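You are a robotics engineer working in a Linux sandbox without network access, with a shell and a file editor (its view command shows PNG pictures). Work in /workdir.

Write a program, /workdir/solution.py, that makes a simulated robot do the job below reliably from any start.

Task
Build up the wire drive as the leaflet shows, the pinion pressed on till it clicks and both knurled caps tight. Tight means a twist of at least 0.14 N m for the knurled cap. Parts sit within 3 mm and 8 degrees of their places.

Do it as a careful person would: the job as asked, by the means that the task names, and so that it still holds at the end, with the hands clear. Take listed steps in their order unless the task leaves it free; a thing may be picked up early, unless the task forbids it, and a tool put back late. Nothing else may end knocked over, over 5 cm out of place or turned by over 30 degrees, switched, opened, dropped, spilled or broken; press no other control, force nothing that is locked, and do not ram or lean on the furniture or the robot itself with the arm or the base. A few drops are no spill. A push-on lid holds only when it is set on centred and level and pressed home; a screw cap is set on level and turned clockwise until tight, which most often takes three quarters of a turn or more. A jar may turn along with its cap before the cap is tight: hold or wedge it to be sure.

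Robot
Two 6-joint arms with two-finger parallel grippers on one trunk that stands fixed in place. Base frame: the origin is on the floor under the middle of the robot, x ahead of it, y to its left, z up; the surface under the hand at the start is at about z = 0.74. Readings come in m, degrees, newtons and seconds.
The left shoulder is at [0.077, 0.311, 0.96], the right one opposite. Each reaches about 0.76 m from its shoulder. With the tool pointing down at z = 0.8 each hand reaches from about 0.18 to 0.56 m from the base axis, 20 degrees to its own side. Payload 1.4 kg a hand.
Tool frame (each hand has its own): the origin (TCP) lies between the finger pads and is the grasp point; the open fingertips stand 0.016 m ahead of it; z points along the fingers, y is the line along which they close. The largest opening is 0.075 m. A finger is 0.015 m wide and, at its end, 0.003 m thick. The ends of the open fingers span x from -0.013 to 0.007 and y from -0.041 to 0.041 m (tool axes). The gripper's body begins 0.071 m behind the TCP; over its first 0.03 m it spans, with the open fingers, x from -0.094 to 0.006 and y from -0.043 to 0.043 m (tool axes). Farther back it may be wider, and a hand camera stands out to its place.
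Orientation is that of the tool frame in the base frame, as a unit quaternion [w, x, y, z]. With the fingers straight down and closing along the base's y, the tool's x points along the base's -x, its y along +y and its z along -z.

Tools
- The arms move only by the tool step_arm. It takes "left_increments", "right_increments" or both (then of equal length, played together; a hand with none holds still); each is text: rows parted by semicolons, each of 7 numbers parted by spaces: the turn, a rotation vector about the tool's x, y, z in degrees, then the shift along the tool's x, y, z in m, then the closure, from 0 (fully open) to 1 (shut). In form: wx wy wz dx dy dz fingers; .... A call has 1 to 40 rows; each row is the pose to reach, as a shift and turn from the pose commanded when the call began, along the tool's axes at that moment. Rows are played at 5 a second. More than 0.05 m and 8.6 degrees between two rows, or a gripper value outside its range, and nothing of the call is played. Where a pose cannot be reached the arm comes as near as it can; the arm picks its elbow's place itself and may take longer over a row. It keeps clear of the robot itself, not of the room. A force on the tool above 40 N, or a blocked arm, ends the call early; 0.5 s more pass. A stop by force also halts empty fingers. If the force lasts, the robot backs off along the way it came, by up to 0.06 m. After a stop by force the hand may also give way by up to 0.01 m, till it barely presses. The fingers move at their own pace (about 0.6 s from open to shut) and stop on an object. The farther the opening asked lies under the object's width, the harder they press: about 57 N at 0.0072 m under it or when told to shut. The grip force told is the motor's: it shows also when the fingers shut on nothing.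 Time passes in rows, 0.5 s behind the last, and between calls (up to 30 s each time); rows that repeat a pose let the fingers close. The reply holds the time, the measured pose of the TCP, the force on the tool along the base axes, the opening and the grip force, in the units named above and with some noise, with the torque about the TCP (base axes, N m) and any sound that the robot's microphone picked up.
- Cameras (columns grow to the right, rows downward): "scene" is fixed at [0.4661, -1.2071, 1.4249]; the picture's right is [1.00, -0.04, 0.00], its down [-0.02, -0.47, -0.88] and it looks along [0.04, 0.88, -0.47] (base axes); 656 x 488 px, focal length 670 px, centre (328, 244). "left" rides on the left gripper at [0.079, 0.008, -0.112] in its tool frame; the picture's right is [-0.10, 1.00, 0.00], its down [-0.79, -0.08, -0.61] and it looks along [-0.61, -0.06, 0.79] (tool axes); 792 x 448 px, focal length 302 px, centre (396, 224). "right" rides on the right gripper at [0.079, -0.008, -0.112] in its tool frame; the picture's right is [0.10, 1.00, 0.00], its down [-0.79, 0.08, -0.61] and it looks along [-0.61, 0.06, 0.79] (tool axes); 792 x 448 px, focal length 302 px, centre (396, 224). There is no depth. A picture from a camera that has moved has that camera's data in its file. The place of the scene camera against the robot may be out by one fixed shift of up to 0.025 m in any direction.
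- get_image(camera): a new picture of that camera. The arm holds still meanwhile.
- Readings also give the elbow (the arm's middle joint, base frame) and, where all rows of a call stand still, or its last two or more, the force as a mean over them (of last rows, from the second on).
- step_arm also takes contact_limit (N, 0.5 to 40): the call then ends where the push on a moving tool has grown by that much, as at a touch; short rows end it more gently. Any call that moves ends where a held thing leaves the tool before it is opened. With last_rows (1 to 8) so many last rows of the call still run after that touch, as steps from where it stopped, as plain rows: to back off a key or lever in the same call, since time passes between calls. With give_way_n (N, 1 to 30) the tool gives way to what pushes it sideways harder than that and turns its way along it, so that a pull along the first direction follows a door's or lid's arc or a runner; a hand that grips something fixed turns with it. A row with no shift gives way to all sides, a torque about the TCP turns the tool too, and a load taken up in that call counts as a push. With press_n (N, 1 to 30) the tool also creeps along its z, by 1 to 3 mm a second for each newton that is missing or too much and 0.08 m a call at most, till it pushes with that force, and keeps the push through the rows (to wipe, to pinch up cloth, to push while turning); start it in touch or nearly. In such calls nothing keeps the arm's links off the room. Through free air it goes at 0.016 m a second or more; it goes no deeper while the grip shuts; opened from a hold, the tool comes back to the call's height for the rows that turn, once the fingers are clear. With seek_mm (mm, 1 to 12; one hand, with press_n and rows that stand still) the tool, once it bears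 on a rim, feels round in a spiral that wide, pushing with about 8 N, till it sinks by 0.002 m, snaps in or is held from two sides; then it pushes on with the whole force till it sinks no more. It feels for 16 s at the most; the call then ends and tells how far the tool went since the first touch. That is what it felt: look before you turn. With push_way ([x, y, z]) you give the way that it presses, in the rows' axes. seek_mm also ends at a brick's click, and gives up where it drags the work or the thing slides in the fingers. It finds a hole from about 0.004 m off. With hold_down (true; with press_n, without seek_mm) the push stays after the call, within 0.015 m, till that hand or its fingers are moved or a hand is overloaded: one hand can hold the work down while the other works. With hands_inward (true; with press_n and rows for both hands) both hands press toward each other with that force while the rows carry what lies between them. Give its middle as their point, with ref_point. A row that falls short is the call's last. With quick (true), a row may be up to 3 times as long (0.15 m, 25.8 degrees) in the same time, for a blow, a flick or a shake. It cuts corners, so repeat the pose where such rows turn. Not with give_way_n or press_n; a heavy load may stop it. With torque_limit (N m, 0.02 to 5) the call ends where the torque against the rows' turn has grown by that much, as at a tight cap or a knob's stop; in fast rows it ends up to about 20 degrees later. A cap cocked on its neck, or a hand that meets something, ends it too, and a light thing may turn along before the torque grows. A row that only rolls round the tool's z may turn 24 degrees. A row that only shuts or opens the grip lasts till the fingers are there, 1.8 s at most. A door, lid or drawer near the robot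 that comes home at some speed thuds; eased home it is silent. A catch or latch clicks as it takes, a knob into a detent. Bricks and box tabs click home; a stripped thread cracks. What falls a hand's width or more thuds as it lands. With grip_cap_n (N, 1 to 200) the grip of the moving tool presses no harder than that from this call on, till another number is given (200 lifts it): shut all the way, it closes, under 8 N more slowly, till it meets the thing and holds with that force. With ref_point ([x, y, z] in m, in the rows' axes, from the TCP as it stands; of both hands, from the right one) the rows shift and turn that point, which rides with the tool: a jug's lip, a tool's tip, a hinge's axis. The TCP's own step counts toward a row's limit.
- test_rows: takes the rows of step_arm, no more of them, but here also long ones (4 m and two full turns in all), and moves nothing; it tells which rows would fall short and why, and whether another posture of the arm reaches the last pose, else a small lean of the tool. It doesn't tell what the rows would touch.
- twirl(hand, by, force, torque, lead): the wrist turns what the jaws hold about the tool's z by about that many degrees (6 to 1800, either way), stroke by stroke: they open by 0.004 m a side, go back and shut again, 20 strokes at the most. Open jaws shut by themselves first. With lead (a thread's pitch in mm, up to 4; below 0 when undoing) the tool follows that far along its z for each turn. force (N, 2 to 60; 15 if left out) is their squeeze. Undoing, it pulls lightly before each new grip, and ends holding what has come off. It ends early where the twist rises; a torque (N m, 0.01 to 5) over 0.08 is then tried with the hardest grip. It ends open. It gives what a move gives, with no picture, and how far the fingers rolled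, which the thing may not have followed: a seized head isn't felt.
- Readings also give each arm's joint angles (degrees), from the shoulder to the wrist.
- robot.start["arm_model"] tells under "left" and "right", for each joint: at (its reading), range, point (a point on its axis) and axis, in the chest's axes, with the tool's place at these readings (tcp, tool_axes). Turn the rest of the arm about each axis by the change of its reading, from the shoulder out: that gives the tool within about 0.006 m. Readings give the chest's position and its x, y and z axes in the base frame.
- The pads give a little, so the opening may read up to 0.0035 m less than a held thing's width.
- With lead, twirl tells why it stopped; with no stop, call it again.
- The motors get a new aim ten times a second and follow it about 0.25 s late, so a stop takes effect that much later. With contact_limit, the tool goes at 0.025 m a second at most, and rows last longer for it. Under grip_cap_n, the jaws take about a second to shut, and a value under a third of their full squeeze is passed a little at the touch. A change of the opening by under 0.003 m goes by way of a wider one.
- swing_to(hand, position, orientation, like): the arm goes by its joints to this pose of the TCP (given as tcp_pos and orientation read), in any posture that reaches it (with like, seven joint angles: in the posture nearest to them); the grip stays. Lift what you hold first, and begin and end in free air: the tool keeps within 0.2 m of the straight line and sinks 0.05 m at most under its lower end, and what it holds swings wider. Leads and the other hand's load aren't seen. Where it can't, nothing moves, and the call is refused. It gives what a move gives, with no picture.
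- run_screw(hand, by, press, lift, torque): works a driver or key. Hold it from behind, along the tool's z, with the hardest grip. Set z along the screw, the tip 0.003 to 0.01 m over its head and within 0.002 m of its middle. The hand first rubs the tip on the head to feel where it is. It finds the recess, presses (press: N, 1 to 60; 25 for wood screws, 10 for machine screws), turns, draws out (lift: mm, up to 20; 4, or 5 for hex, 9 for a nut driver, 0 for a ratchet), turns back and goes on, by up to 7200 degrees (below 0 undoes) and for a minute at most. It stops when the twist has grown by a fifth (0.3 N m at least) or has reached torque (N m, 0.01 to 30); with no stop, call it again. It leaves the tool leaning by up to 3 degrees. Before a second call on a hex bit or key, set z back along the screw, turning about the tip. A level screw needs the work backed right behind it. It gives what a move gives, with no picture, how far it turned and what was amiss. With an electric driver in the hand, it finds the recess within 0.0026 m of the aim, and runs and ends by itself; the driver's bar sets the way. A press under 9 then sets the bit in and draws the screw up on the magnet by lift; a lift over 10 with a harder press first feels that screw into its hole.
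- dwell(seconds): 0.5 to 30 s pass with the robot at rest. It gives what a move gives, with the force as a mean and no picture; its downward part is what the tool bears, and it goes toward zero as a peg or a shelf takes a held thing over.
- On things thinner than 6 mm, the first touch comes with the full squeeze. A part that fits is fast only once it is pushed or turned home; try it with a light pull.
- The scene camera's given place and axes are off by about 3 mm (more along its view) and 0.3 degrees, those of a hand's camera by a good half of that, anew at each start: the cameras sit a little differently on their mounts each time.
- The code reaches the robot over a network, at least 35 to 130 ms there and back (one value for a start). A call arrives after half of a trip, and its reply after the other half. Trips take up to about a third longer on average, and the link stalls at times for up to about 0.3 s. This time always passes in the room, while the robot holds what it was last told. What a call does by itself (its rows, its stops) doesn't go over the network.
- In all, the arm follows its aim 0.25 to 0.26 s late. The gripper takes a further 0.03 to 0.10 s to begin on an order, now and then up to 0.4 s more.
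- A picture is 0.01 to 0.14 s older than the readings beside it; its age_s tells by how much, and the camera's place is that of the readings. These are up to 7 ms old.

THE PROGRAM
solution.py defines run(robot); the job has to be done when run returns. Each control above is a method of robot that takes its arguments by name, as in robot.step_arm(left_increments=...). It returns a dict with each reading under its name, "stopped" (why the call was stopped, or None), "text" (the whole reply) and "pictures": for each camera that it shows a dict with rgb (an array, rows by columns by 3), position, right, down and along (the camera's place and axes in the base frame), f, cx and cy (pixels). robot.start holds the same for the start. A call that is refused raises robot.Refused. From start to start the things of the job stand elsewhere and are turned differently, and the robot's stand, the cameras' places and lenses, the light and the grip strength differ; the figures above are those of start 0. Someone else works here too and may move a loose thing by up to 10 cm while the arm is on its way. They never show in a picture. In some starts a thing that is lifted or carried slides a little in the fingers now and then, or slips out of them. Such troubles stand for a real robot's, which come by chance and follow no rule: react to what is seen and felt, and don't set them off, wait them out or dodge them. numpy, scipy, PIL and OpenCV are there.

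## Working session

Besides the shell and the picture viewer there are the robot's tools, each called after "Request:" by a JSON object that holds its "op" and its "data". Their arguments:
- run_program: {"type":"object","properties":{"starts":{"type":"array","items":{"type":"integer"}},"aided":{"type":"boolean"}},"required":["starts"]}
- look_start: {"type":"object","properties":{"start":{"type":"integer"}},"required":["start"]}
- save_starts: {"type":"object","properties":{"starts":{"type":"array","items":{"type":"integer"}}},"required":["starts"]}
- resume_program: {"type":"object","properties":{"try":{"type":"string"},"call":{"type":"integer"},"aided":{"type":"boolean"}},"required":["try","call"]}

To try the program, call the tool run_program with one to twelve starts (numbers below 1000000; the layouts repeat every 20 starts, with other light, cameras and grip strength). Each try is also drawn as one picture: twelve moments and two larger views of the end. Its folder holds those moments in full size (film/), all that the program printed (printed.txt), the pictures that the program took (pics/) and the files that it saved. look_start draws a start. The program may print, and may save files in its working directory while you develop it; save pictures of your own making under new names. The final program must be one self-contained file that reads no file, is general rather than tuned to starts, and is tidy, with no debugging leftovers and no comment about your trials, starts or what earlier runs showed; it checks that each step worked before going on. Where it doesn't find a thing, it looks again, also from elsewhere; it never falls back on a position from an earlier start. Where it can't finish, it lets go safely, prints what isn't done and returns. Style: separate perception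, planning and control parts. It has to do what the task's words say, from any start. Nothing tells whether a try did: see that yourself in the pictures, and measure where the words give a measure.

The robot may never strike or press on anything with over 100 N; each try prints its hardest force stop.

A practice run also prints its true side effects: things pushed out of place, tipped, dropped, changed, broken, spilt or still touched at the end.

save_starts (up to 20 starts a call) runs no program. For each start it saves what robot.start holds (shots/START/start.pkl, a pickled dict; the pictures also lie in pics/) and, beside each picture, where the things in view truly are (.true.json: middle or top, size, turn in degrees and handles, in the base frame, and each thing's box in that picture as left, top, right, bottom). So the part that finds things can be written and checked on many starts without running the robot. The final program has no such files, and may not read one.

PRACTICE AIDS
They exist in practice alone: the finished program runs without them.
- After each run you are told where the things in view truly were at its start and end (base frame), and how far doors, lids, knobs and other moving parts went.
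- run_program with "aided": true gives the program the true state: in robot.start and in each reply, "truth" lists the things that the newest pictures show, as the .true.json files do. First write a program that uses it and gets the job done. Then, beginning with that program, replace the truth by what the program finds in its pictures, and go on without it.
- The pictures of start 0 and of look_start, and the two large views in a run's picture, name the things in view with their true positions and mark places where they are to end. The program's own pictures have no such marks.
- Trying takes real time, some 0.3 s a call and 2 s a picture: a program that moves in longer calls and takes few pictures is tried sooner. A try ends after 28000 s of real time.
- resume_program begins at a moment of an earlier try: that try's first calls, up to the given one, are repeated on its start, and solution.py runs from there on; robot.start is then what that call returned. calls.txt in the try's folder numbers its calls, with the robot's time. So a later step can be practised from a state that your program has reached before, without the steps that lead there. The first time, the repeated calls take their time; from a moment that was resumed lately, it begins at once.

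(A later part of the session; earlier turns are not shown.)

```bash
cd /workdir && cat src/k_job.py src/c_models.py
```

```text
# ----------------------------------------------------------------------------
# The job: survey the bench, then fetch and fit each part in the leaflet's order
# ----------------------------------------------------------------------------

class Job:
    MOST_ATTEMPTS, MOST_MOVES = 10, 5
    RELAY_COST = 15

    def __init__(self, robot):
        self.rig = Rig(robot)
        self.scene, self.planner = self.rig.scene, self.rig.planner
        self.surveyor = Surveyor(self.rig)
        self.fitter = Fitter(self.rig, self.surveyor)

    def plan(self, kind, seat):
        """A part, and the cheapest move that brings it to the seat or else to a handier place, if any does.
        A stray part goes first."""
        parts = [part for part in self.scene.loose_of(kind) if part.is_stray] or self.scene.loose_of(kind)
        plans = [(np.inf, max(parts, key=lambda part: part.score), None)]
        for part in parts:
            terrain = self.rig.terrain(part)
            takings = self.planner.ends(kind, part.frame, part.rise, terrain, usual_grips(kind))
            settings = self.planner.settings(kind, seat, terrain)
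            move = self.planner.direct(takings, settings) if lean_of(part.frame) < 30 else None
            if move:
                plans.append((move.cost, part, move))
            if not move or (move.cost > 2 * self.RELAY_COST and not kind.rest):
                if part.is_stray:
                    takings = self.planner.ends(kind, part.frame, part.rise, terrain, all_grips(kind))
                move = self.planner.relay(kind, takings, settings, terrain)
                if move:
                    plans.append((move.cost + self.RELAY_COST, part, move))
        return min(plans, key=lambda plan: plan[0])[1:]

    def install(self, kind, seat):
        """Fetches a part and fits it, by way of places on the bench if need be."""
        for _ in range(self.MOST_MOVES):
            if len(self.scene.loose_of(kind)) < self.scene.unfitted(kind):
                self.surveyor.search(kind)
            if not self.scene.loose_of(kind):
                raise Hopeless("the part was not found")
            part, move = self.plan(kind, seat)
            if not move:
                self.fitter.draw_out(part)
                continue
            hand = self.rig.hands[move.side]
            log('STEP', kind.name, move.side, 'hold', (kind.holds + kind.spare_holds).index(move.grip.hold), move.grip.yaw, move.grip.tilt, 'leans', round(lean_of(move.source)), round(lean_of(move.target)), 'yaws', round(yaw_of(move.source)), round(yaw_of(move.target)), 'from', mm(move.source[:3, 3]), 'to', mm(move.target[:3, 3]), 'cost', round(move.cost), clock()) #D
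            try:
                self.fitter.approach(part, move)
                self.fitter.pick(part, move)
                if np.allclose(move.target[:3, 3], seat[:3, 3]):
                    return self.fitter.fit(hand, move.target)
                self.fitter.put_down(hand, move.target)
            except BadMove:
                self.planner.failures.append(move)
                raise
        raise Trouble("the part cannot be brought to its seat")

    def fitted_at(self, seat):
        return next((part for part in self.scene.fitted if distance_between(part.frame, seat)[0] < 7 * MM), None)

    def complete(self, kind, seat):
        """Does one step of the leaflet, or what is left of it."""
        if not self.fitted_at(seat):
            self.install(kind, seat)
        if kind is CAP:
            self.fitter.tighten(self.fitted_at(seat), seat)

    def free_hand(self):
        """After a trouble: puts back what the hand still holds, or lets go and draws back."""
        hand = self.rig.active
        if hand and hand.load:
            hand.rise(30 * MM, pace=5 * MM, contact_limit=25)
            self.fitter.put_down(hand, hand.load.frame)
        elif hand and not hand.opening:
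            hand.set_opening(hand.gap + 8 * MM)
            self.fitter.withdraw(hand)

    def persist(self, action, *arguments):
        """Tries an action till it works, reporting each trouble; raises the last one if it never does."""
        attempts = 0
        while True:
            try:
                self.free_hand()
                return action(*arguments)
            except Trouble as trouble:
                log('TROUBLE', trouble, clock()) #D
                print("Trouble:", trouble)
                attempts += trouble.weight
                if attempts >= self.MOST_ATTEMPTS:
                    raise

    def clear_hands(self):
        """Parks the hands. A load that cannot be put back is lowered onto whatever lies under it."""
        with contextlib.suppress(Trouble):
            return self.persist(self.rig.park)
        hand = self.rig.active
        if hand.load:
            with contextlib.suppress(BadMove):
                hand.carry(hand.load.kind.resting_on(hand.load_frame, BENCH), pace=3 * MM, contact_limit=12)
            self.fitter.release(hand)
        self.persist(self.rig.park)

    def work(self):
        """Does the job, and returns a line on each thing that is not done."""
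        steps, undone = list(STEPS), []
        try:
            self.persist(self.surveyor.survey)
            while steps:
                kind, position = steps[0]
                self.persist(self.complete, kind, pose(np.array(position) * MM))
                steps.pop(0)
        except Trouble as trouble:
            undone.append(f"to fit: {', '.join(kind.name for kind, _ in steps)} ({trouble})")
        try:
            self.clear_hands()
        except Trouble as trouble:
            undone.append(f"to clear the hands ({trouble})")
        return undone


def run(robot):
    for line in Job(robot).work():
        print("Not done:", line)
# ----------------------------------------------------------------------------
# Models of the housing, the hand and the parts. The housing's origin lies on
# its plate between the two studs, x to the back and y to the inlet; a part's
# origin lies under its bore or body, with the axes that it has when fitted.
# ----------------------------------------------------------------------------

PLATE_HEIGHT = 68 * MM
HOLDER_HEIGHT = 17.5 * MM
BENCH = -PLATE_HEIGHT
FULL_OPENING = 75 * MM
HOVER = 13 * MM
THREAD_LENGTH, THREAD_PITCH = 5 * MM, 1.25 * MM


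def housing_shape():
    front, back, half, thickness, corner = -37.6, 72.7, 107.7, 10.0, 7
    outline = [(x, side * y) for side in (1, -1) for x, y in
               ((front, half - 4), (front + 4, half), (back - 4, half), (back, half - 4))]
    shape = Shape().solid([(x, y, z) for x, y in outline for z in (0, -thickness)])
    for start, end, outward in (((front, corner - half), (front, half - corner), (-1, 0)),
                                ((back, corner - half), (back, half - corner), (1, 0)),
                                ((front + corner, -half), (back - corner, -half), (0, -1)),
                                ((front + corner, half), (back - corner, half), (0, 1))):
        shape.line((*start, -0.3), (*end, -0.3), (*outward, 1), Shape.OUTLINE, 0.3)
        shape.line((*start, -thickness), (*end, -thickness), (*outward, -1), Shape.OUTLINE, 0.3)
    shape.slot((15.4, 22.2), (-7.2, 7.2), 0).slot((15.5, 22.1), (84.8, 99.2), 0)
    shape.pin(-14, 0, 3.9, 0, 14.9, 2.8, foot=Shape.NOOK)
    for side in (1, -1):
        shape.pin(0, side * 32, 4.9, 0, 23.9, 2.8, foot=Shape.NOOK).pin(0, side * 32, 4, 23.9, 29.7, 2.8, foot=None)
        shape.pin(-10, side * 68, 8, 0, 15, foot=Shape.NOOK, head=None)
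        shape.pin(-10, side * 68, 4, 15, 35.6, 2.8, foot=Shape.NOOK)
        shape.pin(52, side * 13, 3.9, 0, 30.6, 2.8, foot=Shape.NOOK)
        shape.mass((front, back), (side * 102, side * 108), (-68, -thickness))
        shape.mass((front, back), (side * 108, side * 128), (-68, -60))
    shape.rod((18.8, -57, 16.7), (18.8, -123.7, 16.7), 2.5, 0.3).mass((8, 30), (-102, -82), (0, 26))
    return shape.mass((-38, 45), (-28, 28), (-62, -thickness)).mass((45, 125), (-27, 27), (-68, -12)).done(20)


def finger_shape(side):
    """One finger, its inner face at y = 0. A section: z, back and front x, inner y, thickness there."""
    sections = ((15.5, -6.6, 5.3, 0, 3, 3), (-12.4, -29.6, 6.3, 0.6, 5, 7.1),
                (-36, -51, 7, 2.2, 8, 16.2), (-57, -75, 7, 2.2, 22, 27))
    rings = [np.array([(back, side * inner, z), (front, side * inner, z),
                       (back, side * thin, z), (front, side * thick, z)])
             for z, back, front, inner, thin, thick in sections]
    shape = Shape()
    for low, high in zip(rings, rings[1:]):
        shape.solid(np.vstack([low, high]))
        if high[0, 2] > -40:
            shape.line(low[3], high[3], (1, side, 0.3), Shape.OUTLINE)
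        if high[0, 2] > -20:
            shape.line(low[0], high[0], (-1, -side, 0.5), Shape.OUTLINE)
            shape.line(low[0], low[1], (0, -side, 1), Shape.OUTLINE).line(low[1], low[3], (1, 0, 1), Shape.OUTLINE)
    return shape.mass((-94, 7), (0, side * 27), (-57, -68)).done(3.5)


HOUSING = housing_shape()
FINGERS = {side: finger_shape(side) for side in (1, -1)}
PALM = Shape().mass((-94, 7), (-55, 55), (-100, -61)).done(7)
CAMERA = [(x, y, z) for x, z in ((96, -98), (61, -124), (76, -144), (111, -117)) for y in (-26, 26)]
WRIST = Shape().pin(-44, 0, 36, -205, -100, head=None, foot=None, sides=False).solid(CAMERA).mass(
    (-10, 80), (-18, 18), (-140, -118)).done(8)
HOLDER = Shape().mass((-17, 17), (-31, 31), (-17.5, 0)).done(20)


def ground_at(point):
    """The height of the plate or the bench, whichever lies under a point."""
    return BENCH * (HOUSING.gap(np.array([[point[0], point[1], -1 * MM]])) > 0)


def fingers_at(tool, opening):
    return [(shape, tool @ pose((0, side * opening / 2, 0))) for side, shape in FINGERS.items()]


def hand_cloud(opening):
    fingers = [apply(frame, shape.cloud) for shape, frame in fingers_at(np.eye(4), opening)]
    return np.vstack(fingers + [PALM.cloud, WRIST.cloud])


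def finger_pair(opening):
    """The outlines of both fingers as one shape, in the tool's frame."""
    shape = Shape().mass((-94, 7), (-55, 55), (-100, -57))
    for side, finger in FINGERS.items():
        shape.rows += [rows + np.r_[0, side * opening / 2, np.zeros(10), 1, 0] for rows in finger.rows]
    return shape.done(50)


def pressure_arm_shape(side):
    def joined(middle):
        return abs(middle[1] - side * 26) < 0.5 or abs(middle[1]) < 6 or middle[0] < -16

    def on_seam(middle):
        return abs(middle[2] - 21) < 0.1

    x, y = -17.6, side * 19.4
    shape = Shape().pin(0, 0, 8.2, 0, 33, 0.3).mark(4.5, top=33, bottom=0)
    shape.pin(x, y, 6.7, 0, 9.2, head=None).pin(x, y, 15, 9.2, 20.7, 0.3)
    shape.pin(x, y, 7.4, 20.7, 33, foot=Shape.NOOK, head=None).ring((x, y, 33), 3.7, Shape.PAINT)
    shape.prism([(a, side * b) for a, b in ((6.3, 5), (1.6, 26), (-19.3, 26), (-18.7, 12.6), (-6.5, 5.2))],
                22.2, 33, creases=True, bare=joined)
    shape.prism([(a, side * b) for a, b in ((1.6, 26), (-19.3, 26), (-12, 49.8), (-0.4, 49.8))],
                22.2, 33, creases=True, bare=lambda middle: abs(middle[1] - side * 26) < 0.5)
    shape.box((-12, -0.4), sorted((side * 45.7, side * 66.5)), (0, 21), creases=True, bare=on_seam)
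    prong = ((66.5, 21), (66.5, 33), (61, 33), (59.1, 30.2), (59.1, 21))
    return shape.block([(a, side * b, z) for a in (-12, -0.4) for b, z in prong], creases=True, bare=on_seam).done()


def guide_shape(half):
    body = Shape().box((-6, 6), (-half, half), (0, 24.6), 1.0)
    for side in (1, -1):
        body.line((side * 5.2, 1 - half, 23.8), (side * 5.2, half - 1, 23.8), (side, 0, 1), Shape.NOOK, softness=3)
        body.line((-5, side * (half - 0.8), 23.8), (5, side * (half - 0.8), 23.8), (0, side, 1), Shape.NOOK, softness=3)
        body.ring((0, side * (half + 0.1), 14.5), 1.1, (0.4, 1.1), axis=np.array([0, side, 0]))
    return body.box((-3, 3), (-6.8, 6.8), (-6.9, 0), bare=lambda middle: middle[2] > -1).done()


def toothed_shape(radius, height):
    disc = Shape().pin(0, 0, radius, 0, height, head=None, foot=None)
    disc.ring((0, 0, height), radius - 0.1, Shape.OUTLINE, 1)
    return disc.ring((0, 0, 0), radius - 0.1, Shape.OUTLINE, 1, upward=-1)


class Hold:
    """A way to grip a part (mm): the point between the pads, the hand's yaws in the part's frame,
    the width gripped, how much wider the jaws may open, and how the hand may roll about the part's x."""

    def __init__(self, middle, yaws, width, play=16, cost=0.0, rolls=(0,)):
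        self.middle, self.yaws, self.cost, self.rolls = np.array(middle) * MM, yaws, cost, rolls
        self.width, self.play = width * MM, play * MM


class Kind:
    """A kind of part. `spots` tells what shows at some points on and around it, `spare_holds` how
    else to grip it once it has fallen, `entry` how far over its seat it meets its pin or slot, `rest`
    how high it stands in its holder, and `swing` which way it turns on its pin to clear the feed roll."""

    def __init__(self, name, shape, spots, holds, spare_holds, entry, is_round=False, is_reversible=False,
                 rest=0.0, swing=0):
        self.name, self.shape, self.holds, self.spare_holds = name, shape, holds, spare_holds
        self.spots = {stuff: np.array(points) * MM for stuff, points in spots.items()}
        self.is_round, self.is_reversible = is_round, is_reversible
        self.entry, self.rest, self.swing = entry * MM, rest, swing
        self.height = shape.corners[:, 2].max()
        self.yaws = [0] if is_round else range(-90, 90, 6) if rest else range(0, 360, 6)
        self.spins = range(0, 360, 10 if is_round else 180 if rest else 360)

    def spun(self, frame):
        """The poses in which the part looks as it does in this one."""
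        return np.array([frame @ level_pose((0, 0, 0), spin) for spin in self.spins])

    def spun_like(self, frame, other):
        """Of the poses in which the part looks as it does in this one, the nearest to the other."""
        wanted = yaw_of(inverse(frame) @ other)
        spin = wanted if self.is_round else min(self.spins, key=lambda spin: abs(wrap(spin - wanted)))
        return frame @ level_pose((0, 0, 0), spin)

    def swung(self, seat, angle=3):
        """The pose on its pin, turned away from the feed roll."""
        return seat @ level_pose((0, 0, 0), angle * self.swing)

    def gape(self, frame):
        """By how much the part on its pin is turned away from the feed roll."""
        return self.swing * yaw_of(frame)

    def rolled(self, frame, angle):
        """The pose turned about the x axis through the part's middle."""
        return turned_about(frame, apply(frame, self.shape.middle), turn(frame[:3, 0] * np.radians(angle)))

    def right_way_up(self, frame):
        return self.rolled(frame, 180) if self.is_reversible and frame[2, 2] < 0 else frame

    def resting_on(self, frame, height):
        return raised(frame, height - apply(frame, self.shape.corners)[:, 2].min())

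    def is_laid_out(self, frame):
        """Whether the part stands upright on the bench or in its holder."""
        return lean_of(frame) < 0.1 and abs(frame[2, 3] - BENCH - self.rest) < 0.5 * MM

    def would_topple(self, frame):
        """Whether the part would tip over from this pose if it had nothing to lean on."""
        arms = (self.shape.cloud.mean(0) - self.shape.corners) @ frame[:3, :3].T
        heights = [[np.max(arms @ turn(np.radians(angle) * axis)[2]) for angle in (0, 12, 24)]
                   for axis in Shape.spokes(UP, 12)]
        return np.any(np.all(np.diff(heights) < -0.5 * MM, axis=1))

    def settled(self, frame):
        """A measured pose, made exact if the part seems to rest on a flat face or to touch a level.
        A guide is flat all round, and so small that its lean is measured poorly."""
        axes, slack = (frame[:3, :3].T, 9) if self.rest else (frame[None, :3, 2], 5)
        top = max([*axes, *-axes], key=lambda axis: axis[2])
        if top[2] > np.cos(np.radians(slack)):
            frame = turned_about(frame, apply(frame, self.shape.middle), turn(np.cross(top, UP)))
        if lean_of(frame) < 0.1 and abs(frame[2, 3] - BENCH - self.rest) < 3 * MM:
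            return level_pose((*frame[:2, 3], BENCH + self.rest), yaw_of(frame))
        touching = (self.resting_on(frame, height) for height in (BENCH, BENCH + HOLDER_HEIGHT, 0.0))
        return next((other for other in touching if -2.5 * MM < (other - frame)[2, 3] < 5 * MM), frame)


def circle(radius, z, count=8):
    return [(x, y, z) for x, y, _ in Shape.spokes(UP, count) * radius]


def pressure_arm(name, side):
    steel = [(0, 7, 33), (-6, 12, 33), (-4, 20, 33), (-12, 26, 33), (-4, 30, 33), (-10, 35, 33), (-6, 46, 33),
             (-6, 63, 33), (-27, 19, 21), (-24, 27, 21), (-24, 11, 21), (0, -6, 33)]
    around = [(15, 0), (0, -15), (-16, -8), (-40, 19), (-34, 36), (-20, 50), (-6, 74), (8, 56), (9, 35), (12, 18)]
    spots = {"steel": [(x, side * y, z) for x, y, z in steel], "bench": [(x, side * y, 0) for x, y in around]}
    holds = [Hold((-3.5, side * 21.6, 29.5), [0, 180], 59.7, 3.5, 6),
             Hold((-11, side * 19.4, 29.5), [side * -78, side * 102], 27.5),
             Hold((-8.5, side * 9.4, 29.5), [side * 45, side * -135], 41.8, 12, 5)]
    any_yaw = range(0, 360, 15)
    spare_holds = [Hold((-17.6, side * 19.4, 15), any_yaw, 30, 8), Hold((-12.6, side * 13.9, 15), holds[2].yaws, 49.4),
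                   Hold((0, 0, 8), any_yaw, 16.4, 8, 8), Hold((0, 0, 26), any_yaw, 16.4, 8, 8),
                   Hold((-6.2, side * 56.1, 10), [0, 180], 20.8, 8, 10),
                   Hold((-6.2, side * 56.1, 14), [90, -90], 11.6, 8, 10)]
    return Kind(name, pressure_arm_shape(side), spots, holds, spare_holds, 31, swing=-side)


def guide(name, half, stuff):
    spots = {stuff: [(x, y, z) for x in (-3, 3) for y in (-7, 0, 7) for z in (8, 22)],
             "wood": [(x, y, 0) for x, y in ((-11, -11), (-11, 11), (11, -11), (11, 11), (0, -17), (0, 17))]}
    holds = [Hold((0, 0, 18), [0], 2 * half), Hold((2.5, 0, 20.5), [0], 2 * half, cost=2),
             Hold((0, 0, 18), [90], 12, cost=6)]
    spare_holds = [Hold((x, 0, z), [0], 2 * half, cost=18 - z) for x in (-3.5, 3.5) for z in (8, 18)]
    spare_holds += [Hold((0, y, z), [90], 12, cost=18 - z) for y in (-4, 4) for z in (8, 18)]
    spare_holds += [Hold((0, y, 8.85), [0], 31.5, cost=12, rolls=(90, -90)) for y in (0, 4)]
    return Kind(name, guide_shape(half), spots, holds, spare_holds, 7, rest=HOLDER_HEIGHT)


PINION = Kind("pinion", toothed_shape(14.65, 8.5).pin(0, 0, 9, 8.5, 19.7, foot=None, head=None)
              .mark(8, top=20.85).mark(4.1, bottom=0).done(),
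              {"steel": circle(4, 21, 4) + circle(11, 8.5), "bench": circle(21, 0)},
              [Hold((0, 0, 17.5), [0], 18)], [Hold((0, 0, z), [0], 27.5, 14) for z in (2, 4.5)], 14, True)
GEAR = Kind("drive gear", toothed_shape(21.93, 8.9).pin(0, 0, 9.15, 8.9, 22, 1.2, foot=Shape.NOOK)
            .mark(5.05, top=22, bottom=0).done(), {"cream": circle(16, 9, 12), "bench": circle(28, 0)},
            [Hold((0, 0, 17.5), [0], 18)], [Hold((0, 0, 4.5), [0], 41.5, 14)], 29.5, True)
ROLL = Kind("feed roll", Shape().pin(0, 0, 18.55, -0.3, 12, 1.5).mark(12.8, top=12, bottom=-0.3)
            .mark(15.9, top=12, bottom=-0.3).mark(9.3, top=11.4, bottom=0.3).done(),
            {"orange": circle(14.5, 12, 12), "bench": circle(25, 0)},
            [Hold((0, 0, 8.5), [0], 37, 14)], [], 13, True, is_reversible=True)
CAP = Kind("knurled cap", Shape().pin(0, 0, 13, -0.1, 15.7, 0.2, head=Shape.CREASE, foot=Shape.CREASE)
           .mark(4.1, bottom=0).done(),
           {"black": circle(9, 15, 6) + circle(9, 4, 6), "bench": circle(19, 0)},
           [Hold((0, 0, 11), [0], 26)], [Hold((0, 0, z), [0], 26) for z in (4.5, 7.8)], 7, True)
BLUE_GUIDE, BRASS_GUIDE = guide("blue wire guide", 9.9, "blue"), guide("brass wire guide", 10.9, "brass")
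INLET_ARM, OUTLET_ARM = pressure_arm("inlet pressure arm", 1), pressure_arm("outlet pressure arm", -1)
TENSIONER = Kind("tensioner", Shape().pin(0, 0, 8, 0, 21.3, 0.3, head=Shape.CREASE, foot=Shape.CREASE)
                 .mark(4.2, top=21.3, bottom=0).rod((8, 0, 10.7), (64.2, 0, 10.7), 2.9, foot=None, head=None)
                 .rod((64.2, 0, 10.7), (96.4, 0, 10.7), 10.75, 2.5).done(),
                 {"red": [(x, y, 13) for x in (84, 92) for y in (-5, 5)],
                  "shiny": [(x, 0, 11) for x in (-4, 4, 16, 28, 40, 52)],
                  "bench": [(x, y, 0) for x, y in ((-15, 0), (20, -11), (20, 11), (45, -11), (45, 11), (105, 0))]},
                 [Hold((34, 0, 11), [0, 180], 6), Hold((0, 0, 14), range(-60, 61, 10), 16, cost=8)],
                 [Hold((x, 0, 10.7), [0, 180], 6, 12, rolls=range(-60, 61, 10)) for x in (34, 50)],
                 21, is_reversible=True)

# The leaflet's steps: a kind of part, and where its origin sits on the housing (mm).
STEPS = [(PINION, (-14, 0, 0)), (GEAR, (0, 32, 0)), (GEAR, (0, -32, 0)), (ROLL, (0, 32, 9)), (ROLL, (0, -32, 9)),
         (BLUE_GUIDE, (18.8, 92, 0)), (BRASS_GUIDE, (18.8, 0, 0)), (CAP, (0, 32, 22.6)), (CAP, (0, -32, 22.6)),
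         (INLET_ARM, (52, 13, 0)), (OUTLET_ARM, (52, -13, 0)), (TENSIONER, (-10, 68, 15)), (TENSIONER, (-10, -68, 15))]
```

```bash
cd /workdir && cat src/d_fit.py src/e_find.py; cat kv.py; cat t49.py; cat res.py exp_rest2.py
```

```text
# ----------------------------------------------------------------------------
# Perception: fitting a shape's edges to pictures
# ----------------------------------------------------------------------------

FAINT_EDGE, STRONG_EDGE = 2.0, 9.0
WIDEST_SEARCH = 60


class View:
    """A picture with its camera's pose, and the shapes that may hide things in it:
    each given with its pose and a margin."""

    RIM = 2 * WIDEST_SEARCH

    def __init__(self, picture, camera, screens=()):
        self.rgb = np.asarray(picture["rgb"])
        self.image = cv2.GaussianBlur(self.rgb.astype(np.float32), (0, 0), 0.6)
        self.focal = picture["f"]
        self.centre = np.array([picture["cx"], picture["cy"]]) - 0.5
        self.camera, self.screens, self.edge_maps = camera, list(screens), {}

    def behind(self, shape, frame):
        """The same view with one more screen."""
        view = copy.copy(self)
        view.screens = self.screens + [(shape, frame, 1.2 * MM)]
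        return view

    def project(self, points):
        local = apply(inverse(self.camera), points)
        return self.centre + self.focal * local[..., :2] / np.maximum(local[..., 2:], 1e-3)

    def shows(self, points, border=4):
        """Which points lie within the picture and behind none of its screens."""
        pixels = self.project(points)
        seen = np.all((pixels > border) & (pixels < np.array(self.rgb.shape[1::-1]) - 1 - border), axis=1)
        seen &= apply(inverse(self.camera), points)[:, 2] > 0.02
        for shape, frame, margin in self.screens:
            back = inverse(frame)
            seen[seen] = ~shape.hides(apply(back, self.camera[:3, 3]), apply(back, points[seen]), margin)
        return seen

    def shows_well(self, shape, frame):
        points = apply(frame, shape.cloud)
        return np.linalg.norm(points[0] - self.camera[:3, 3]) < 0.36 and self.shows(points, 20).mean() > 0.9

    def colours(self, pixels):
        grid = np.asarray(pixels, np.float32)
        return cv2.remap(self.image, grid[..., 0], grid[..., 1], cv2.INTER_LINEAR, borderMode=cv2.BORDER_REPLICATE)

    def sample(self, layer, points):
        """What a layer of the picture's size holds at these points; 0 outside it."""
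        pixels = np.round(self.project(points)).astype(int)
        inside = np.all((pixels >= 0) & (pixels < layer.shape[::-1]), axis=-1)
        return layer[pixels[..., 1] * inside, pixels[..., 0] * inside] * inside

    def edge_map(self, sector, slack):
        """How strong an edge lies within `slack` pixels, across one of eight directions; with a rim."""
        if not self.edge_maps:
            right, down = (cv2.Sobel(self.image, cv2.CV_32F, *order, scale=0.125) for order in ((1, 0), (0, 1)))
            xx, xy, yy = (cv2.transform(layer, np.ones((1, 3))) for layer in (right * right, right * down, down * down))
            angles = np.arange(8) * np.pi / 8
            slopes = [np.sqrt(np.abs(c * c * xx + 2 * c * s * xy + s * s * yy))
                      for c, s in zip(np.cos(angles).tolist(), np.sin(angles).tolist())]
            for k, crossing in enumerate(slopes):
                edge = np.clip((crossing - 1.5 * slopes[k - 4] - 1.0) / STRONG_EDGE, 0, 1)
                self.edge_maps[k, 0] = np.pad(edge, self.RIM)
        if (sector, slack) not in self.edge_maps:
            kernel = np.ones((2 * slack + 1, 2 * slack + 1), np.uint8)
            self.edge_maps[sector, slack] = cv2.dilate(self.edge_maps[sector, 0], kernel)
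        return self.edge_maps[sector, slack]


class EdgeProbe:
    """The visible edge samples of a shape in one view, and the picture's edges across each."""

    STEP = 0.5

    def __init__(self, view, shape, frame):
        self.view = view
        samples = shape.edges(apply(inverse(frame), view.camera[:3, 3]))
        seen = view.shows(apply(frame, samples[0]))
        self.points, self.tangents, self.softness = (column[seen] for column in samples)
        self.place(frame)

    def place(self, frame):
        self.pixels = self.view.project(apply(frame, self.points))
        along = self.view.project(apply(frame, self.points + self.tangents * 0.2 * MM)) - self.pixels
        self.weight = np.minimum(1.0, np.linalg.norm(along, axis=1) * Shape.SPACING / 0.2 / 2.5)
        self.along = unit(along)
        self.normal = self.along @ np.array([[0.0, 1.0], [-1.0, 0.0]])

    def search(self, reach):
        """Notes each sample's colour steps, with their strength, within so many pixels."""
        across = np.arange(-reach - 1, reach + 1.01, self.STEP)
        line = self.pixels[:, None] + across[None, :, None] * self.normal[:, None]
        colours = sum(self.view.colours(line + k * self.along[:, None]) for k in (-1, 0, 1)) / 3
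        slope = np.linalg.norm(colours[:, 2:] - colours[:, :-2], axis=2) / (2 * self.STEP)
        before, here, after = slope[:, :-2], slope[:, 1:-1], slope[:, 2:]
        peak = (here >= before) & (here > after) & (here > FAINT_EDGE)
        bend = np.minimum(before - 2 * here + after, -1e-6)
        self.offsets = across[2:-2] + self.STEP * np.clip(0.5 * (before - after) / bend, -1, 1)
        rival = cv2.dilate(here, np.ones((1, 13), np.uint8))
        self.strength = peak * np.minimum(1.0, here / STRONG_EDGE) * here / np.maximum(rival, 1e-6)

    def match(self, frame, blur):
        """Each sample's miss, in pixels, to its likeliest edge, and that edge's weight."""
        moved = np.sum((self.view.project(apply(frame, self.points)) - self.pixels) * self.normal, axis=1)
        misses = self.offsets - moved[:, None]
        weights = self.strength / (1 + (misses / (blur * self.softness[:, None])) ** 2) ** 2
        rows, best = np.arange(len(misses)), weights.argmax(1)
        return misses[rows, best], weights[rows, best] * self.weight

    def jacobian(self, frame):
        relative = inverse(self.view.camera) @ frame
        local = apply(relative, self.points)
        pull = np.c_[self.normal, -np.sum(self.normal * local[:, :2], axis=1) / local[:, 2]]
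        pull = (pull * self.view.focal / local[:, 2:]) @ relative[:3, :3]
        return np.c_[pull, np.cross(self.points, pull)]

    def moved(self, frame, shift, covariance):
        """The likeliest pose that shifts the samples so in the picture."""
        jacobian = self.jacobian(frame)
        return nudged(frame, np.linalg.solve(jacobian.T @ jacobian / len(jacobian) + 0.05 * np.linalg.inv(covariance),
                                             jacobian.T @ (self.normal @ shift) / len(jacobian)))

    def best_shifts(self, reach, count, slack=1):
        """The shifts in the picture, within so many pixels, that lay the samples best on edges."""
        sectors = np.round(np.arctan2(self.normal[:, 1], self.normal[:, 0]) * 8 / np.pi).astype(int) % 8
        maps, side = [self.view.edge_map(sector, slack) for sector in range(8)], 2 * reach + 1
        corners = np.round(self.pixels).astype(int) + View.RIM - reach
        corners = np.clip(corners, 0, np.array(maps[0].shape[::-1]) - side)
        score = np.zeros((side, side), np.float32)
        for (x, y), sector, weight in zip(corners.tolist(), sectors, self.weight.tolist()):
            score += weight * maps[sector][y:y + side, x:x + side]
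        score = cv2.GaussianBlur(score, (0, 0), 1.0) / self.weight.sum()
        rows, columns = np.nonzero(score >= cv2.dilate(score, np.ones((7, 7), np.uint8)))
        order = np.argsort(-score[rows, columns])[:count]
        return [(score[rows[i], columns[i]], np.array([columns[i], rows[i]]) - reach) for i in order]


class Fit:
    """A fitted pose with its covariance, the share of the visible edges that the pictures
    bear out, and how many samples were visible."""

    def __init__(self, frame, covariance, score=0.0, count=0.0):
        self.frame, self.covariance, self.score, self.count = frame, covariance, score, count

    def beats(self, other, margin):
        """Whether it is borne out clearly better than the other fit."""
        return self.score > other.score + margin + 4 / max(self.count, 1)


def fit_shape(views, shape, prior, covariance, first=None, blurs=(3.0, 1.5, 0.8)):
    """The pose that lays the shape's edges on those of the views, within the prior's covariance."""
    stiffness = np.linalg.inv(covariance)
    frame = prior if first is None else first
    probed = None
    for blur in blurs:
        if probed is None or np.any(np.array(distance_between(probed, frame)) > (1.5 * MM, 1.5)):
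            probed, probes = frame, [EdgeProbe(view, shape, frame) for view in views]
            probes = [probe for probe in probes if len(probe.points) > 3]
            if not probes:
                return Fit(prior, covariance)
        for probe in probes:
            probe.place(frame)
            probe.search(round(2 * blur + 3))
        for _ in range(4):
            information, pull = stiffness.copy(), stiffness @ step_between(frame, prior)
            for probe in probes:
                misses, weights = probe.match(frame, blur)
                jacobian, weights = probe.jacobian(frame), weights / probe.softness ** 2
                information += (jacobian.T * weights) @ jacobian
                pull += (jacobian.T * weights) @ misses
            frame = nudged(frame, np.linalg.solve(information, pull))
    count = sum(probe.weight.sum() for probe in probes)
    score = sum(probe.match(frame, 1.5)[1].sum() for probe in probes) / count
    return Fit(frame, np.linalg.inv(information), score, count)


def spread_out(probe, prior, covariance):
    """Poses that cover the covariance once each may be shifted in the picture, with how many
    pixels such a shift may take, and how many the edges may still be off then."""
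    root = np.linalg.cholesky(covariance)
    moves = probe.jacobian(prior) @ root
    shifts = np.linalg.lstsq(probe.normal, moves, rcond=0.05)[0]
    _, warps, ways = np.linalg.svd((moves - probe.normal @ shifts) / np.sqrt(len(moves)), full_matrices=False)
    slack = int(np.clip(round(warps[0]), 1, 3))
    counts = np.minimum(np.round(1.2 * warps[:3] / slack), 2)
    levels = [np.arange(-count, count + 1) * 1.7 / (count + 0.3) for count in counts]
    poses = [nudged(prior, root @ (np.array(mix) @ ways[:3])) for mix in itertools.product(*levels)
             if np.linalg.norm(mix) < 2.3]
    return poses, int(np.clip(2.5 * np.linalg.norm(shifts, 2), 4, WIDEST_SEARCH)), slack


def search_shape(view, shape, priors, covariance, keep=3):
    """Like fit_shape, for priors that may be many pixels off: tries the best few matches."""
    trials = []
    for prior in priors:
        probe = EdgeProbe(view, shape, prior)
        if len(probe.points) > 8:
            poses, reach, slack = spread_out(probe, prior, covariance)
            for start in poses:
                probe.place(start)
                trials += [(score, prior, probe.moved(start, shift, covariance), slack, probe.weight.sum())
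                           for score, shift in probe.best_shifts(reach, keep, slack)]
    best = Fit(priors[0], covariance)
    trials.sort(key=lambda trial: -trial[0])
    for score, prior, first, slack, count in trials[:keep]:
        if score < 0.75 * trials[0][0]:
            break
        fit = fit_shape([view], shape, prior, covariance, first, (slack + 2.0, 2.5, 1.5, 0.8))
        if fit.count > 0.5 * count and fit.score > best.score:
            best = fit
    return best


# ----------------------------------------------------------------------------
# Perception: finding the housing, and finding parts on the bench by their colours
# ----------------------------------------------------------------------------

SEARCH_MIDDLE = (0.52, -0.04, 0.74 + PLATE_HEIGHT)
WORK_AREA = np.array([(-0.30, -0.56), (0.32, 0.60)])

# Each stuff's brightness, red over green and green over blue, as logarithms
# against those of the bench, and how much they vary.
STUFFS = {
    "bench": ((-0.1, 0.0, 0.0), (0.35, 0.045, 0.045)),
    "steel": ((0.28, 0.15, 0.14), (0.28, 0.05, 0.045)),
    "cream": ((0.44, 0.20, 0.25), (0.22, 0.05, 0.05)),
    "black": ((-0.65, 0.17, 0.16), (0.28, 0.07, 0.07)),
    "orange": ((0.14, 0.60, 0.48), (0.28, 0.17, 0.2)),
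    "red": ((0.0, 1.0, 0.19), (0.4, 0.3, 0.09)),
    "brass": ((-0.05, 0.38, 0.85), (0.4, 0.1, 0.17)),
    "wood": ((0.0, 0.41, 0.44), (0.28, 0.055, 0.07)),
    "blue": ((0.0, -0.27, -0.38), (0.35, 0.12, 0.11)),
}
GROUNDS = ("bench", "wood")


def grid(area, step, height):
    xs, ys = (np.arange(low, high, step) for low, high in np.transpose(area))
    return np.c_[np.stack(np.meshgrid(xs, ys), axis=-1).reshape(-1, 2), np.full(len(xs) * len(ys), height)]


def find_housing(view):
    priors = [level_pose((x, y, 0)) for x in (-0.08, 0, 0.08) for y in (-0.08, 0, 0.08)]
    return search_shape(view, HOUSING, priors, spread((25, 25, 10), (3, 3, 7)), 8)


class Palette:
    """How likely each pixel of a view shows each stuff."""

    def __init__(self, view):
        self.view = view
        logs = np.log(view.image + 8) @ np.float32([[1 / 3, 1, 0], [1 / 3, -1, 1], [1 / 3, 0, -1]])
        ground = grid(WORK_AREA, 0.01, BENCH)
        columns, rows = view.project(ground[view.shows(ground)]).astype(int).T
        samples = logs[rows, columns] if len(rows) > 30 else logs.reshape(-1, 3)
        blueness = -samples[:, 1] - samples[:, 2]
        logs -= np.median(samples[blueness > np.percentile(blueness, 80) - 0.12], axis=0)
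        benchlike = np.exp(-0.5 * np.sum((logs / np.float32((0.45, 0.04, 0.04))) ** 2, axis=2))
        light, cover = (cv2.blur(cv2.blur(layer, (45, 45)), (45, 45))
                        for layer in (logs[..., 0] * benchlike, benchlike))
        logs[..., 0] -= light / (cover + 0.05)
        likes = {stuff: np.exp(-0.5 * np.sum(((logs - np.float32(mean)) / np.float32(deviation)) ** 2, axis=2))
                 for stuff, (mean, deviation) in STUFFS.items()}
        total = sum(likes.values()) + 0.004
        self.shares = {stuff: like / total for stuff, like in likes.items()}
        self.shares["shiny"] = np.maximum(self.shares["steel"], 0.6 * (1 - self.shares["bench"] - self.shares["red"]))

    def share(self, stuff, points):
        return self.view.sample(self.shares[stuff], points)

    def likeness(self, kind, origins, rotation):
        """How well the colours bear out a part of this kind at each origin, from 0 to 1."""
        score = np.ones(len(origins))
        for stuff, spots in kind.spots.items():
            hopeful = score > 0.3
            points = origins[hopeful, None] + spots @ rotation.T
            share = self.share(stuff, points)
            if stuff in GROUNDS:
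                share = 0.17 + 0.83 * np.maximum(share, self.share(stuff, points + UP * kind.height))
            score[hopeful] *= 0.1 + 0.9 * share.mean(1)
        return score

    def guesses(self, kind, area, count):
        """The likeliest places within an area, each as a list of upright poses that differ in yaw."""
        stuff, spots = next(iter(kind.spots.items()))
        anchors = grid(area, 2.5 * MM, BENCH + kind.rest + spots[0, 2])
        anchors = anchors[self.share(stuff, anchors) > 0.4]
        anchors = anchors[self.view.shows(anchors) & (np.linalg.norm(anchors - self.view.camera[:3, 3], axis=1) < 0.52)]
        trials = []
        for yaw in kind.yaws:
            origins = anchors - turn_z(yaw) @ spots[0]
            middles = origins + turn_z(yaw) @ kind.shape.middle
            scores = self.likeness(kind, origins, turn_z(yaw))
            trials.append(np.c_[scores, np.full(len(origins), yaw), origins, middles])
        trials, places = np.vstack(trials), []
        trials = trials[trials[:, 0] > 0.3]
        trials = trials[np.argsort(-trials[:, 0])]
        while len(places) < count and len(trials):
            near = np.linalg.norm(trials[:, 5:] - trials[0, 5:], axis=1) < 20 * MM
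            rivals, trials, poses = trials[near], trials[~near], []
            while len(poses) < 5 and len(rivals):
                poses.append(level_pose(rivals[0, 2:5], rivals[0, 1]))
                rivals = rivals[(np.abs(wrap(rivals[:, 1] - rivals[0, 1])) > 10) & (rivals[:, 0] > 0.8 * rivals[0, 0])]
            places.append(poses)
        return places


class Part:
    """A part, with how well the best picture bore it out and from how far that was taken."""

    def __init__(self, kind, frame, score=1.0, distance=0.0):
        self.kind, self.frame, self.score, self.distance = kind, frame, score, distance

    @property
    def middle(self):
        return apply(self.frame, self.kind.shape.middle)

    @property
    def is_stray(self):
        return not self.kind.is_laid_out(self.frame)

    @property
    def rise(self):
        """How far to lift it before it is carried off."""
        return HOVER + self.kind.entry * (self.middle[2] > BENCH + 22 * MM)

    def is_like(self, other):
        angle = distance_between(self.kind.spun_like(self.frame, other.frame), other.frame)[1]
        return self.kind is other.kind and np.linalg.norm(self.middle - other.middle) < 12 * MM and angle < 20

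    def meets(self, other):
        return self.kind.shape.meets(self.frame, other.kind.shape, other.frame)


def sight_part(palette, kind, guesses):
    """The part that a picture may show near one of these poses; its score joins its colours' and its edges'."""
    view, guess = palette.view, guesses[0]
    if kind.rest:
        view = view.behind(HOLDER, guess)
    fit = search_shape(view, kind.shape, guesses, resting_doubt(guess, 3), 2)
    score = fit.score * palette.likeness(kind, fit.frame[None, :3, 3], fit.frame[:3, :3])[0]
    return Part(kind, slid_to(guess, fit.frame), score, distance_between(view.camera, guess)[0])


"""kv.py run n n n ... [-o overlay] [-f full] [-c x,y,z crop at point] : contact sheet of kept pictures"""
from dev2 import *
import _all
_all.log=lambda *a:None;_all.mm=lambda v:np.round(np.asarray(v)*1e3,1);_all.mmd=lambda a,b:'';_all.keep=lambda *a:None;_all.truly=lambda *a:'';_all.truly_any=lambda *a:'';_all.clock=lambda:''
mm=_all.mm
def mmd(a,b):
    s=np.r_[b[:3,3]-a[:3,3],turn_vector(b@inverse(a))];return '[%.1f %.1f %.1f|%.1f %.1f %.1f]'%(*s[:3]*1e3,*np.degrees(s[3:]))
KN={k.name:k for k,_ in STEPS}
def kload(run,n):
    d=pickle.load(open(glob.glob(f'/workdir/runs/{run}')[0]+f'/k{int(n):03d}.pkl','rb'))
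    d['picture']['rgb']=cv2.imdecode(d['picture']['rgb'],cv2.IMREAD_COLOR);return d
def kscene(d):
    S=Scene();S.loose=[Part(KN[n],f,s) for n,f,s in d['loose']];S.fitted=[Part(KN[n],f) for n,f in d['fitted']];S.holders={KN[n]:f for n,f in d['holders'].items()};return S
def kview(d,things=()):
    T=d['tool'];return View(d['picture'],T@d['mount'],[(s,f,1.2*MM) for s,f in fingers_at(T,d['gap'])+[(PALM,T)]+list(things)])
if __name__=='__main__':
    a=sys.argv[1:];over='-o' in a;full='-f' in a;at=[np.array(eval(x[2:]))*MM for x in a if x.startswith('-c')];sc=([int(x[2:]) for x in a if x.startswith('-s')]+[3])[0]
    a=[x for x in a if x[0]!='-'];ims=[];run=None
    for x in a:
        if '_' in x: run=x;continue
        d=kload(run,x);v=kview(d)
        items=[]
        if over:
            items=[t for t in kscene(d).things() if t[0] is not HOLDER]
            if d['load']: items.append((KN[d['load']].shape,d['tool']@d['held']))
        if full: im=draw(v,items,1)
        else:
            im=draw(v,items,sc);c=v.project(at[0] if at else apply(d['tool'],[0,0,0.018]));cx,cy=int((792-c[0])*sc),int((448-c[1])*sc)
            im=np.pad(im,((240,240),(320,320),(0,0)));cx=np.clip(cx,0,792*sc);cy=np.clip(cy,0,448*sc);im=im[cy+30:cy+450,cx+40:cx+600].copy()
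        ims.append(label(im,f'{run} {x}'))
    sheet(ims,min(2 if full else 3,len(ims)),'/workdir/v/a.png')
import re,glob,collections,numpy as np
H=collections.defaultdict(list);S=[];Lc=collections.defaultdict(list)
for f in sorted(glob.glob('runs/04[0-37]_*/log.txt')+glob.glob('runs/052_*/log.txt')):
    for l in open(f):
        if l.startswith('STEP'): kind=re.match(r'STEP (.*?) (left|right)',l)[1];st=' leans 0 0' not in l
        if l.startswith('  pic'): n=l.split()[1]
        if l.startswith('  locate'): Lc[kind,st].append((float(l.split()[1]),f[5:17],n))
        if l.startswith('  held'):
            t=re.sub(r'\[.*?\]','',l).split()[2:];sc=[float(x) for x in t if x!='SLID'];use=sc[0]
            for i,x in enumerate(t):
                if x=='SLID': use=float(t[i-1])
            if 'SLID' in t: S.append((use,kind,f[5:17],n,l.strip()[:150]))
            H[kind,st,len(sc)].append((use,f[5:17],n))
for k in sorted(H): a=np.array([x[0] for x in H[k]]);print(k,len(a),np.percentile(a,(0,1,5,50)).round(2),min(H[k])[1:])
for k in sorted(Lc): a=np.array([x[0] for x in Lc[k]]);print('loc',k,len(a),np.percentile(a,(0,1,5,50)).round(2),min(Lc[k])[1:])
print(len(S));[print(s) for s in sorted(S)[:12]]
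"""res.py run pic exp.py : builds a solution that restores the state at that picture and calls experiment(job,hand)"""
import sys,pickle,base64,subprocess
run,n,exp=sys.argv[1:4]
d=pickle.load(open(f'runs/{run}/k{int(n):03d}.pkl','rb'));d.pop('picture')
try: st=pickle.load(open(f'runs/{run}/start.pkl','rb'))
except Exception: raise
st={k:st[k] for k in ('arm_model','chest position','chest axes')}
open('_res.py','w').write(f'''
import base64
def _run(robot):
    d,st=pickle.loads(base64.b64decode({base64.b64encode(pickle.dumps((d,st)))!r}))
    KN={{k.name:k for k,_ in STEPS}}
    r=robot.r.step_arm(**{{d['side']+'_increments':'0 0 0 0 0 0 %f'%(1-d['opening']/FULL_OPENING)}})
    fake=dict(position=[0,0,0],right=[1,0,0],down=[0,1,0],along=[0,0,1])
    robot.start={{**r,**st,'pictures':dict(left=fake,right=fake)}};ff=Hand.find_fingers;Hand.find_fingers=lambda *a:None
    job=Job(robot);Hand.find_fingers=ff;job.rig.calibration.__dict__.update(d['cal']);S=job.scene
    S.loose=[Part(KN[n],f,s,0.25) for n,f,s in d['loose']];S.fitted=[Part(KN[n],f) for n,f in d['fitted']];S.holders={{KN[n]:f for n,f in d['holders'].items()}}
    for s,h in job.rig.hands.items(): h.__dict__.update(d['hands'][s])
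    h=job.rig.active=job.rig.hands[d['side']];h.correction=d['correction'];_calls[0]=d['call']+1
    if d['load']: h.load=Part(KN[d['load']],d['tool']@d['held']);h.held=d['held'];h.hold=h.load.kind.holds[d['hold']]
    pickle.dump({{**pickle.load(open('start.pkl','rb')),**st}},open('start.pkl','wb'))
    experiment(job,h)
''')
subprocess.run(['python','build.py','_res.py',exp]);print('resume',run,'call',d['call'])
def experiment(job,hand):
    job.scene.fitted.append(Part(TENSIONER,pose(np.array(STEPS[-2][1])*MM)))
    job.persist(job.complete,TENSIONER,pose(np.array(STEPS[-1][1])*MM))
    job.clear_hands()
```

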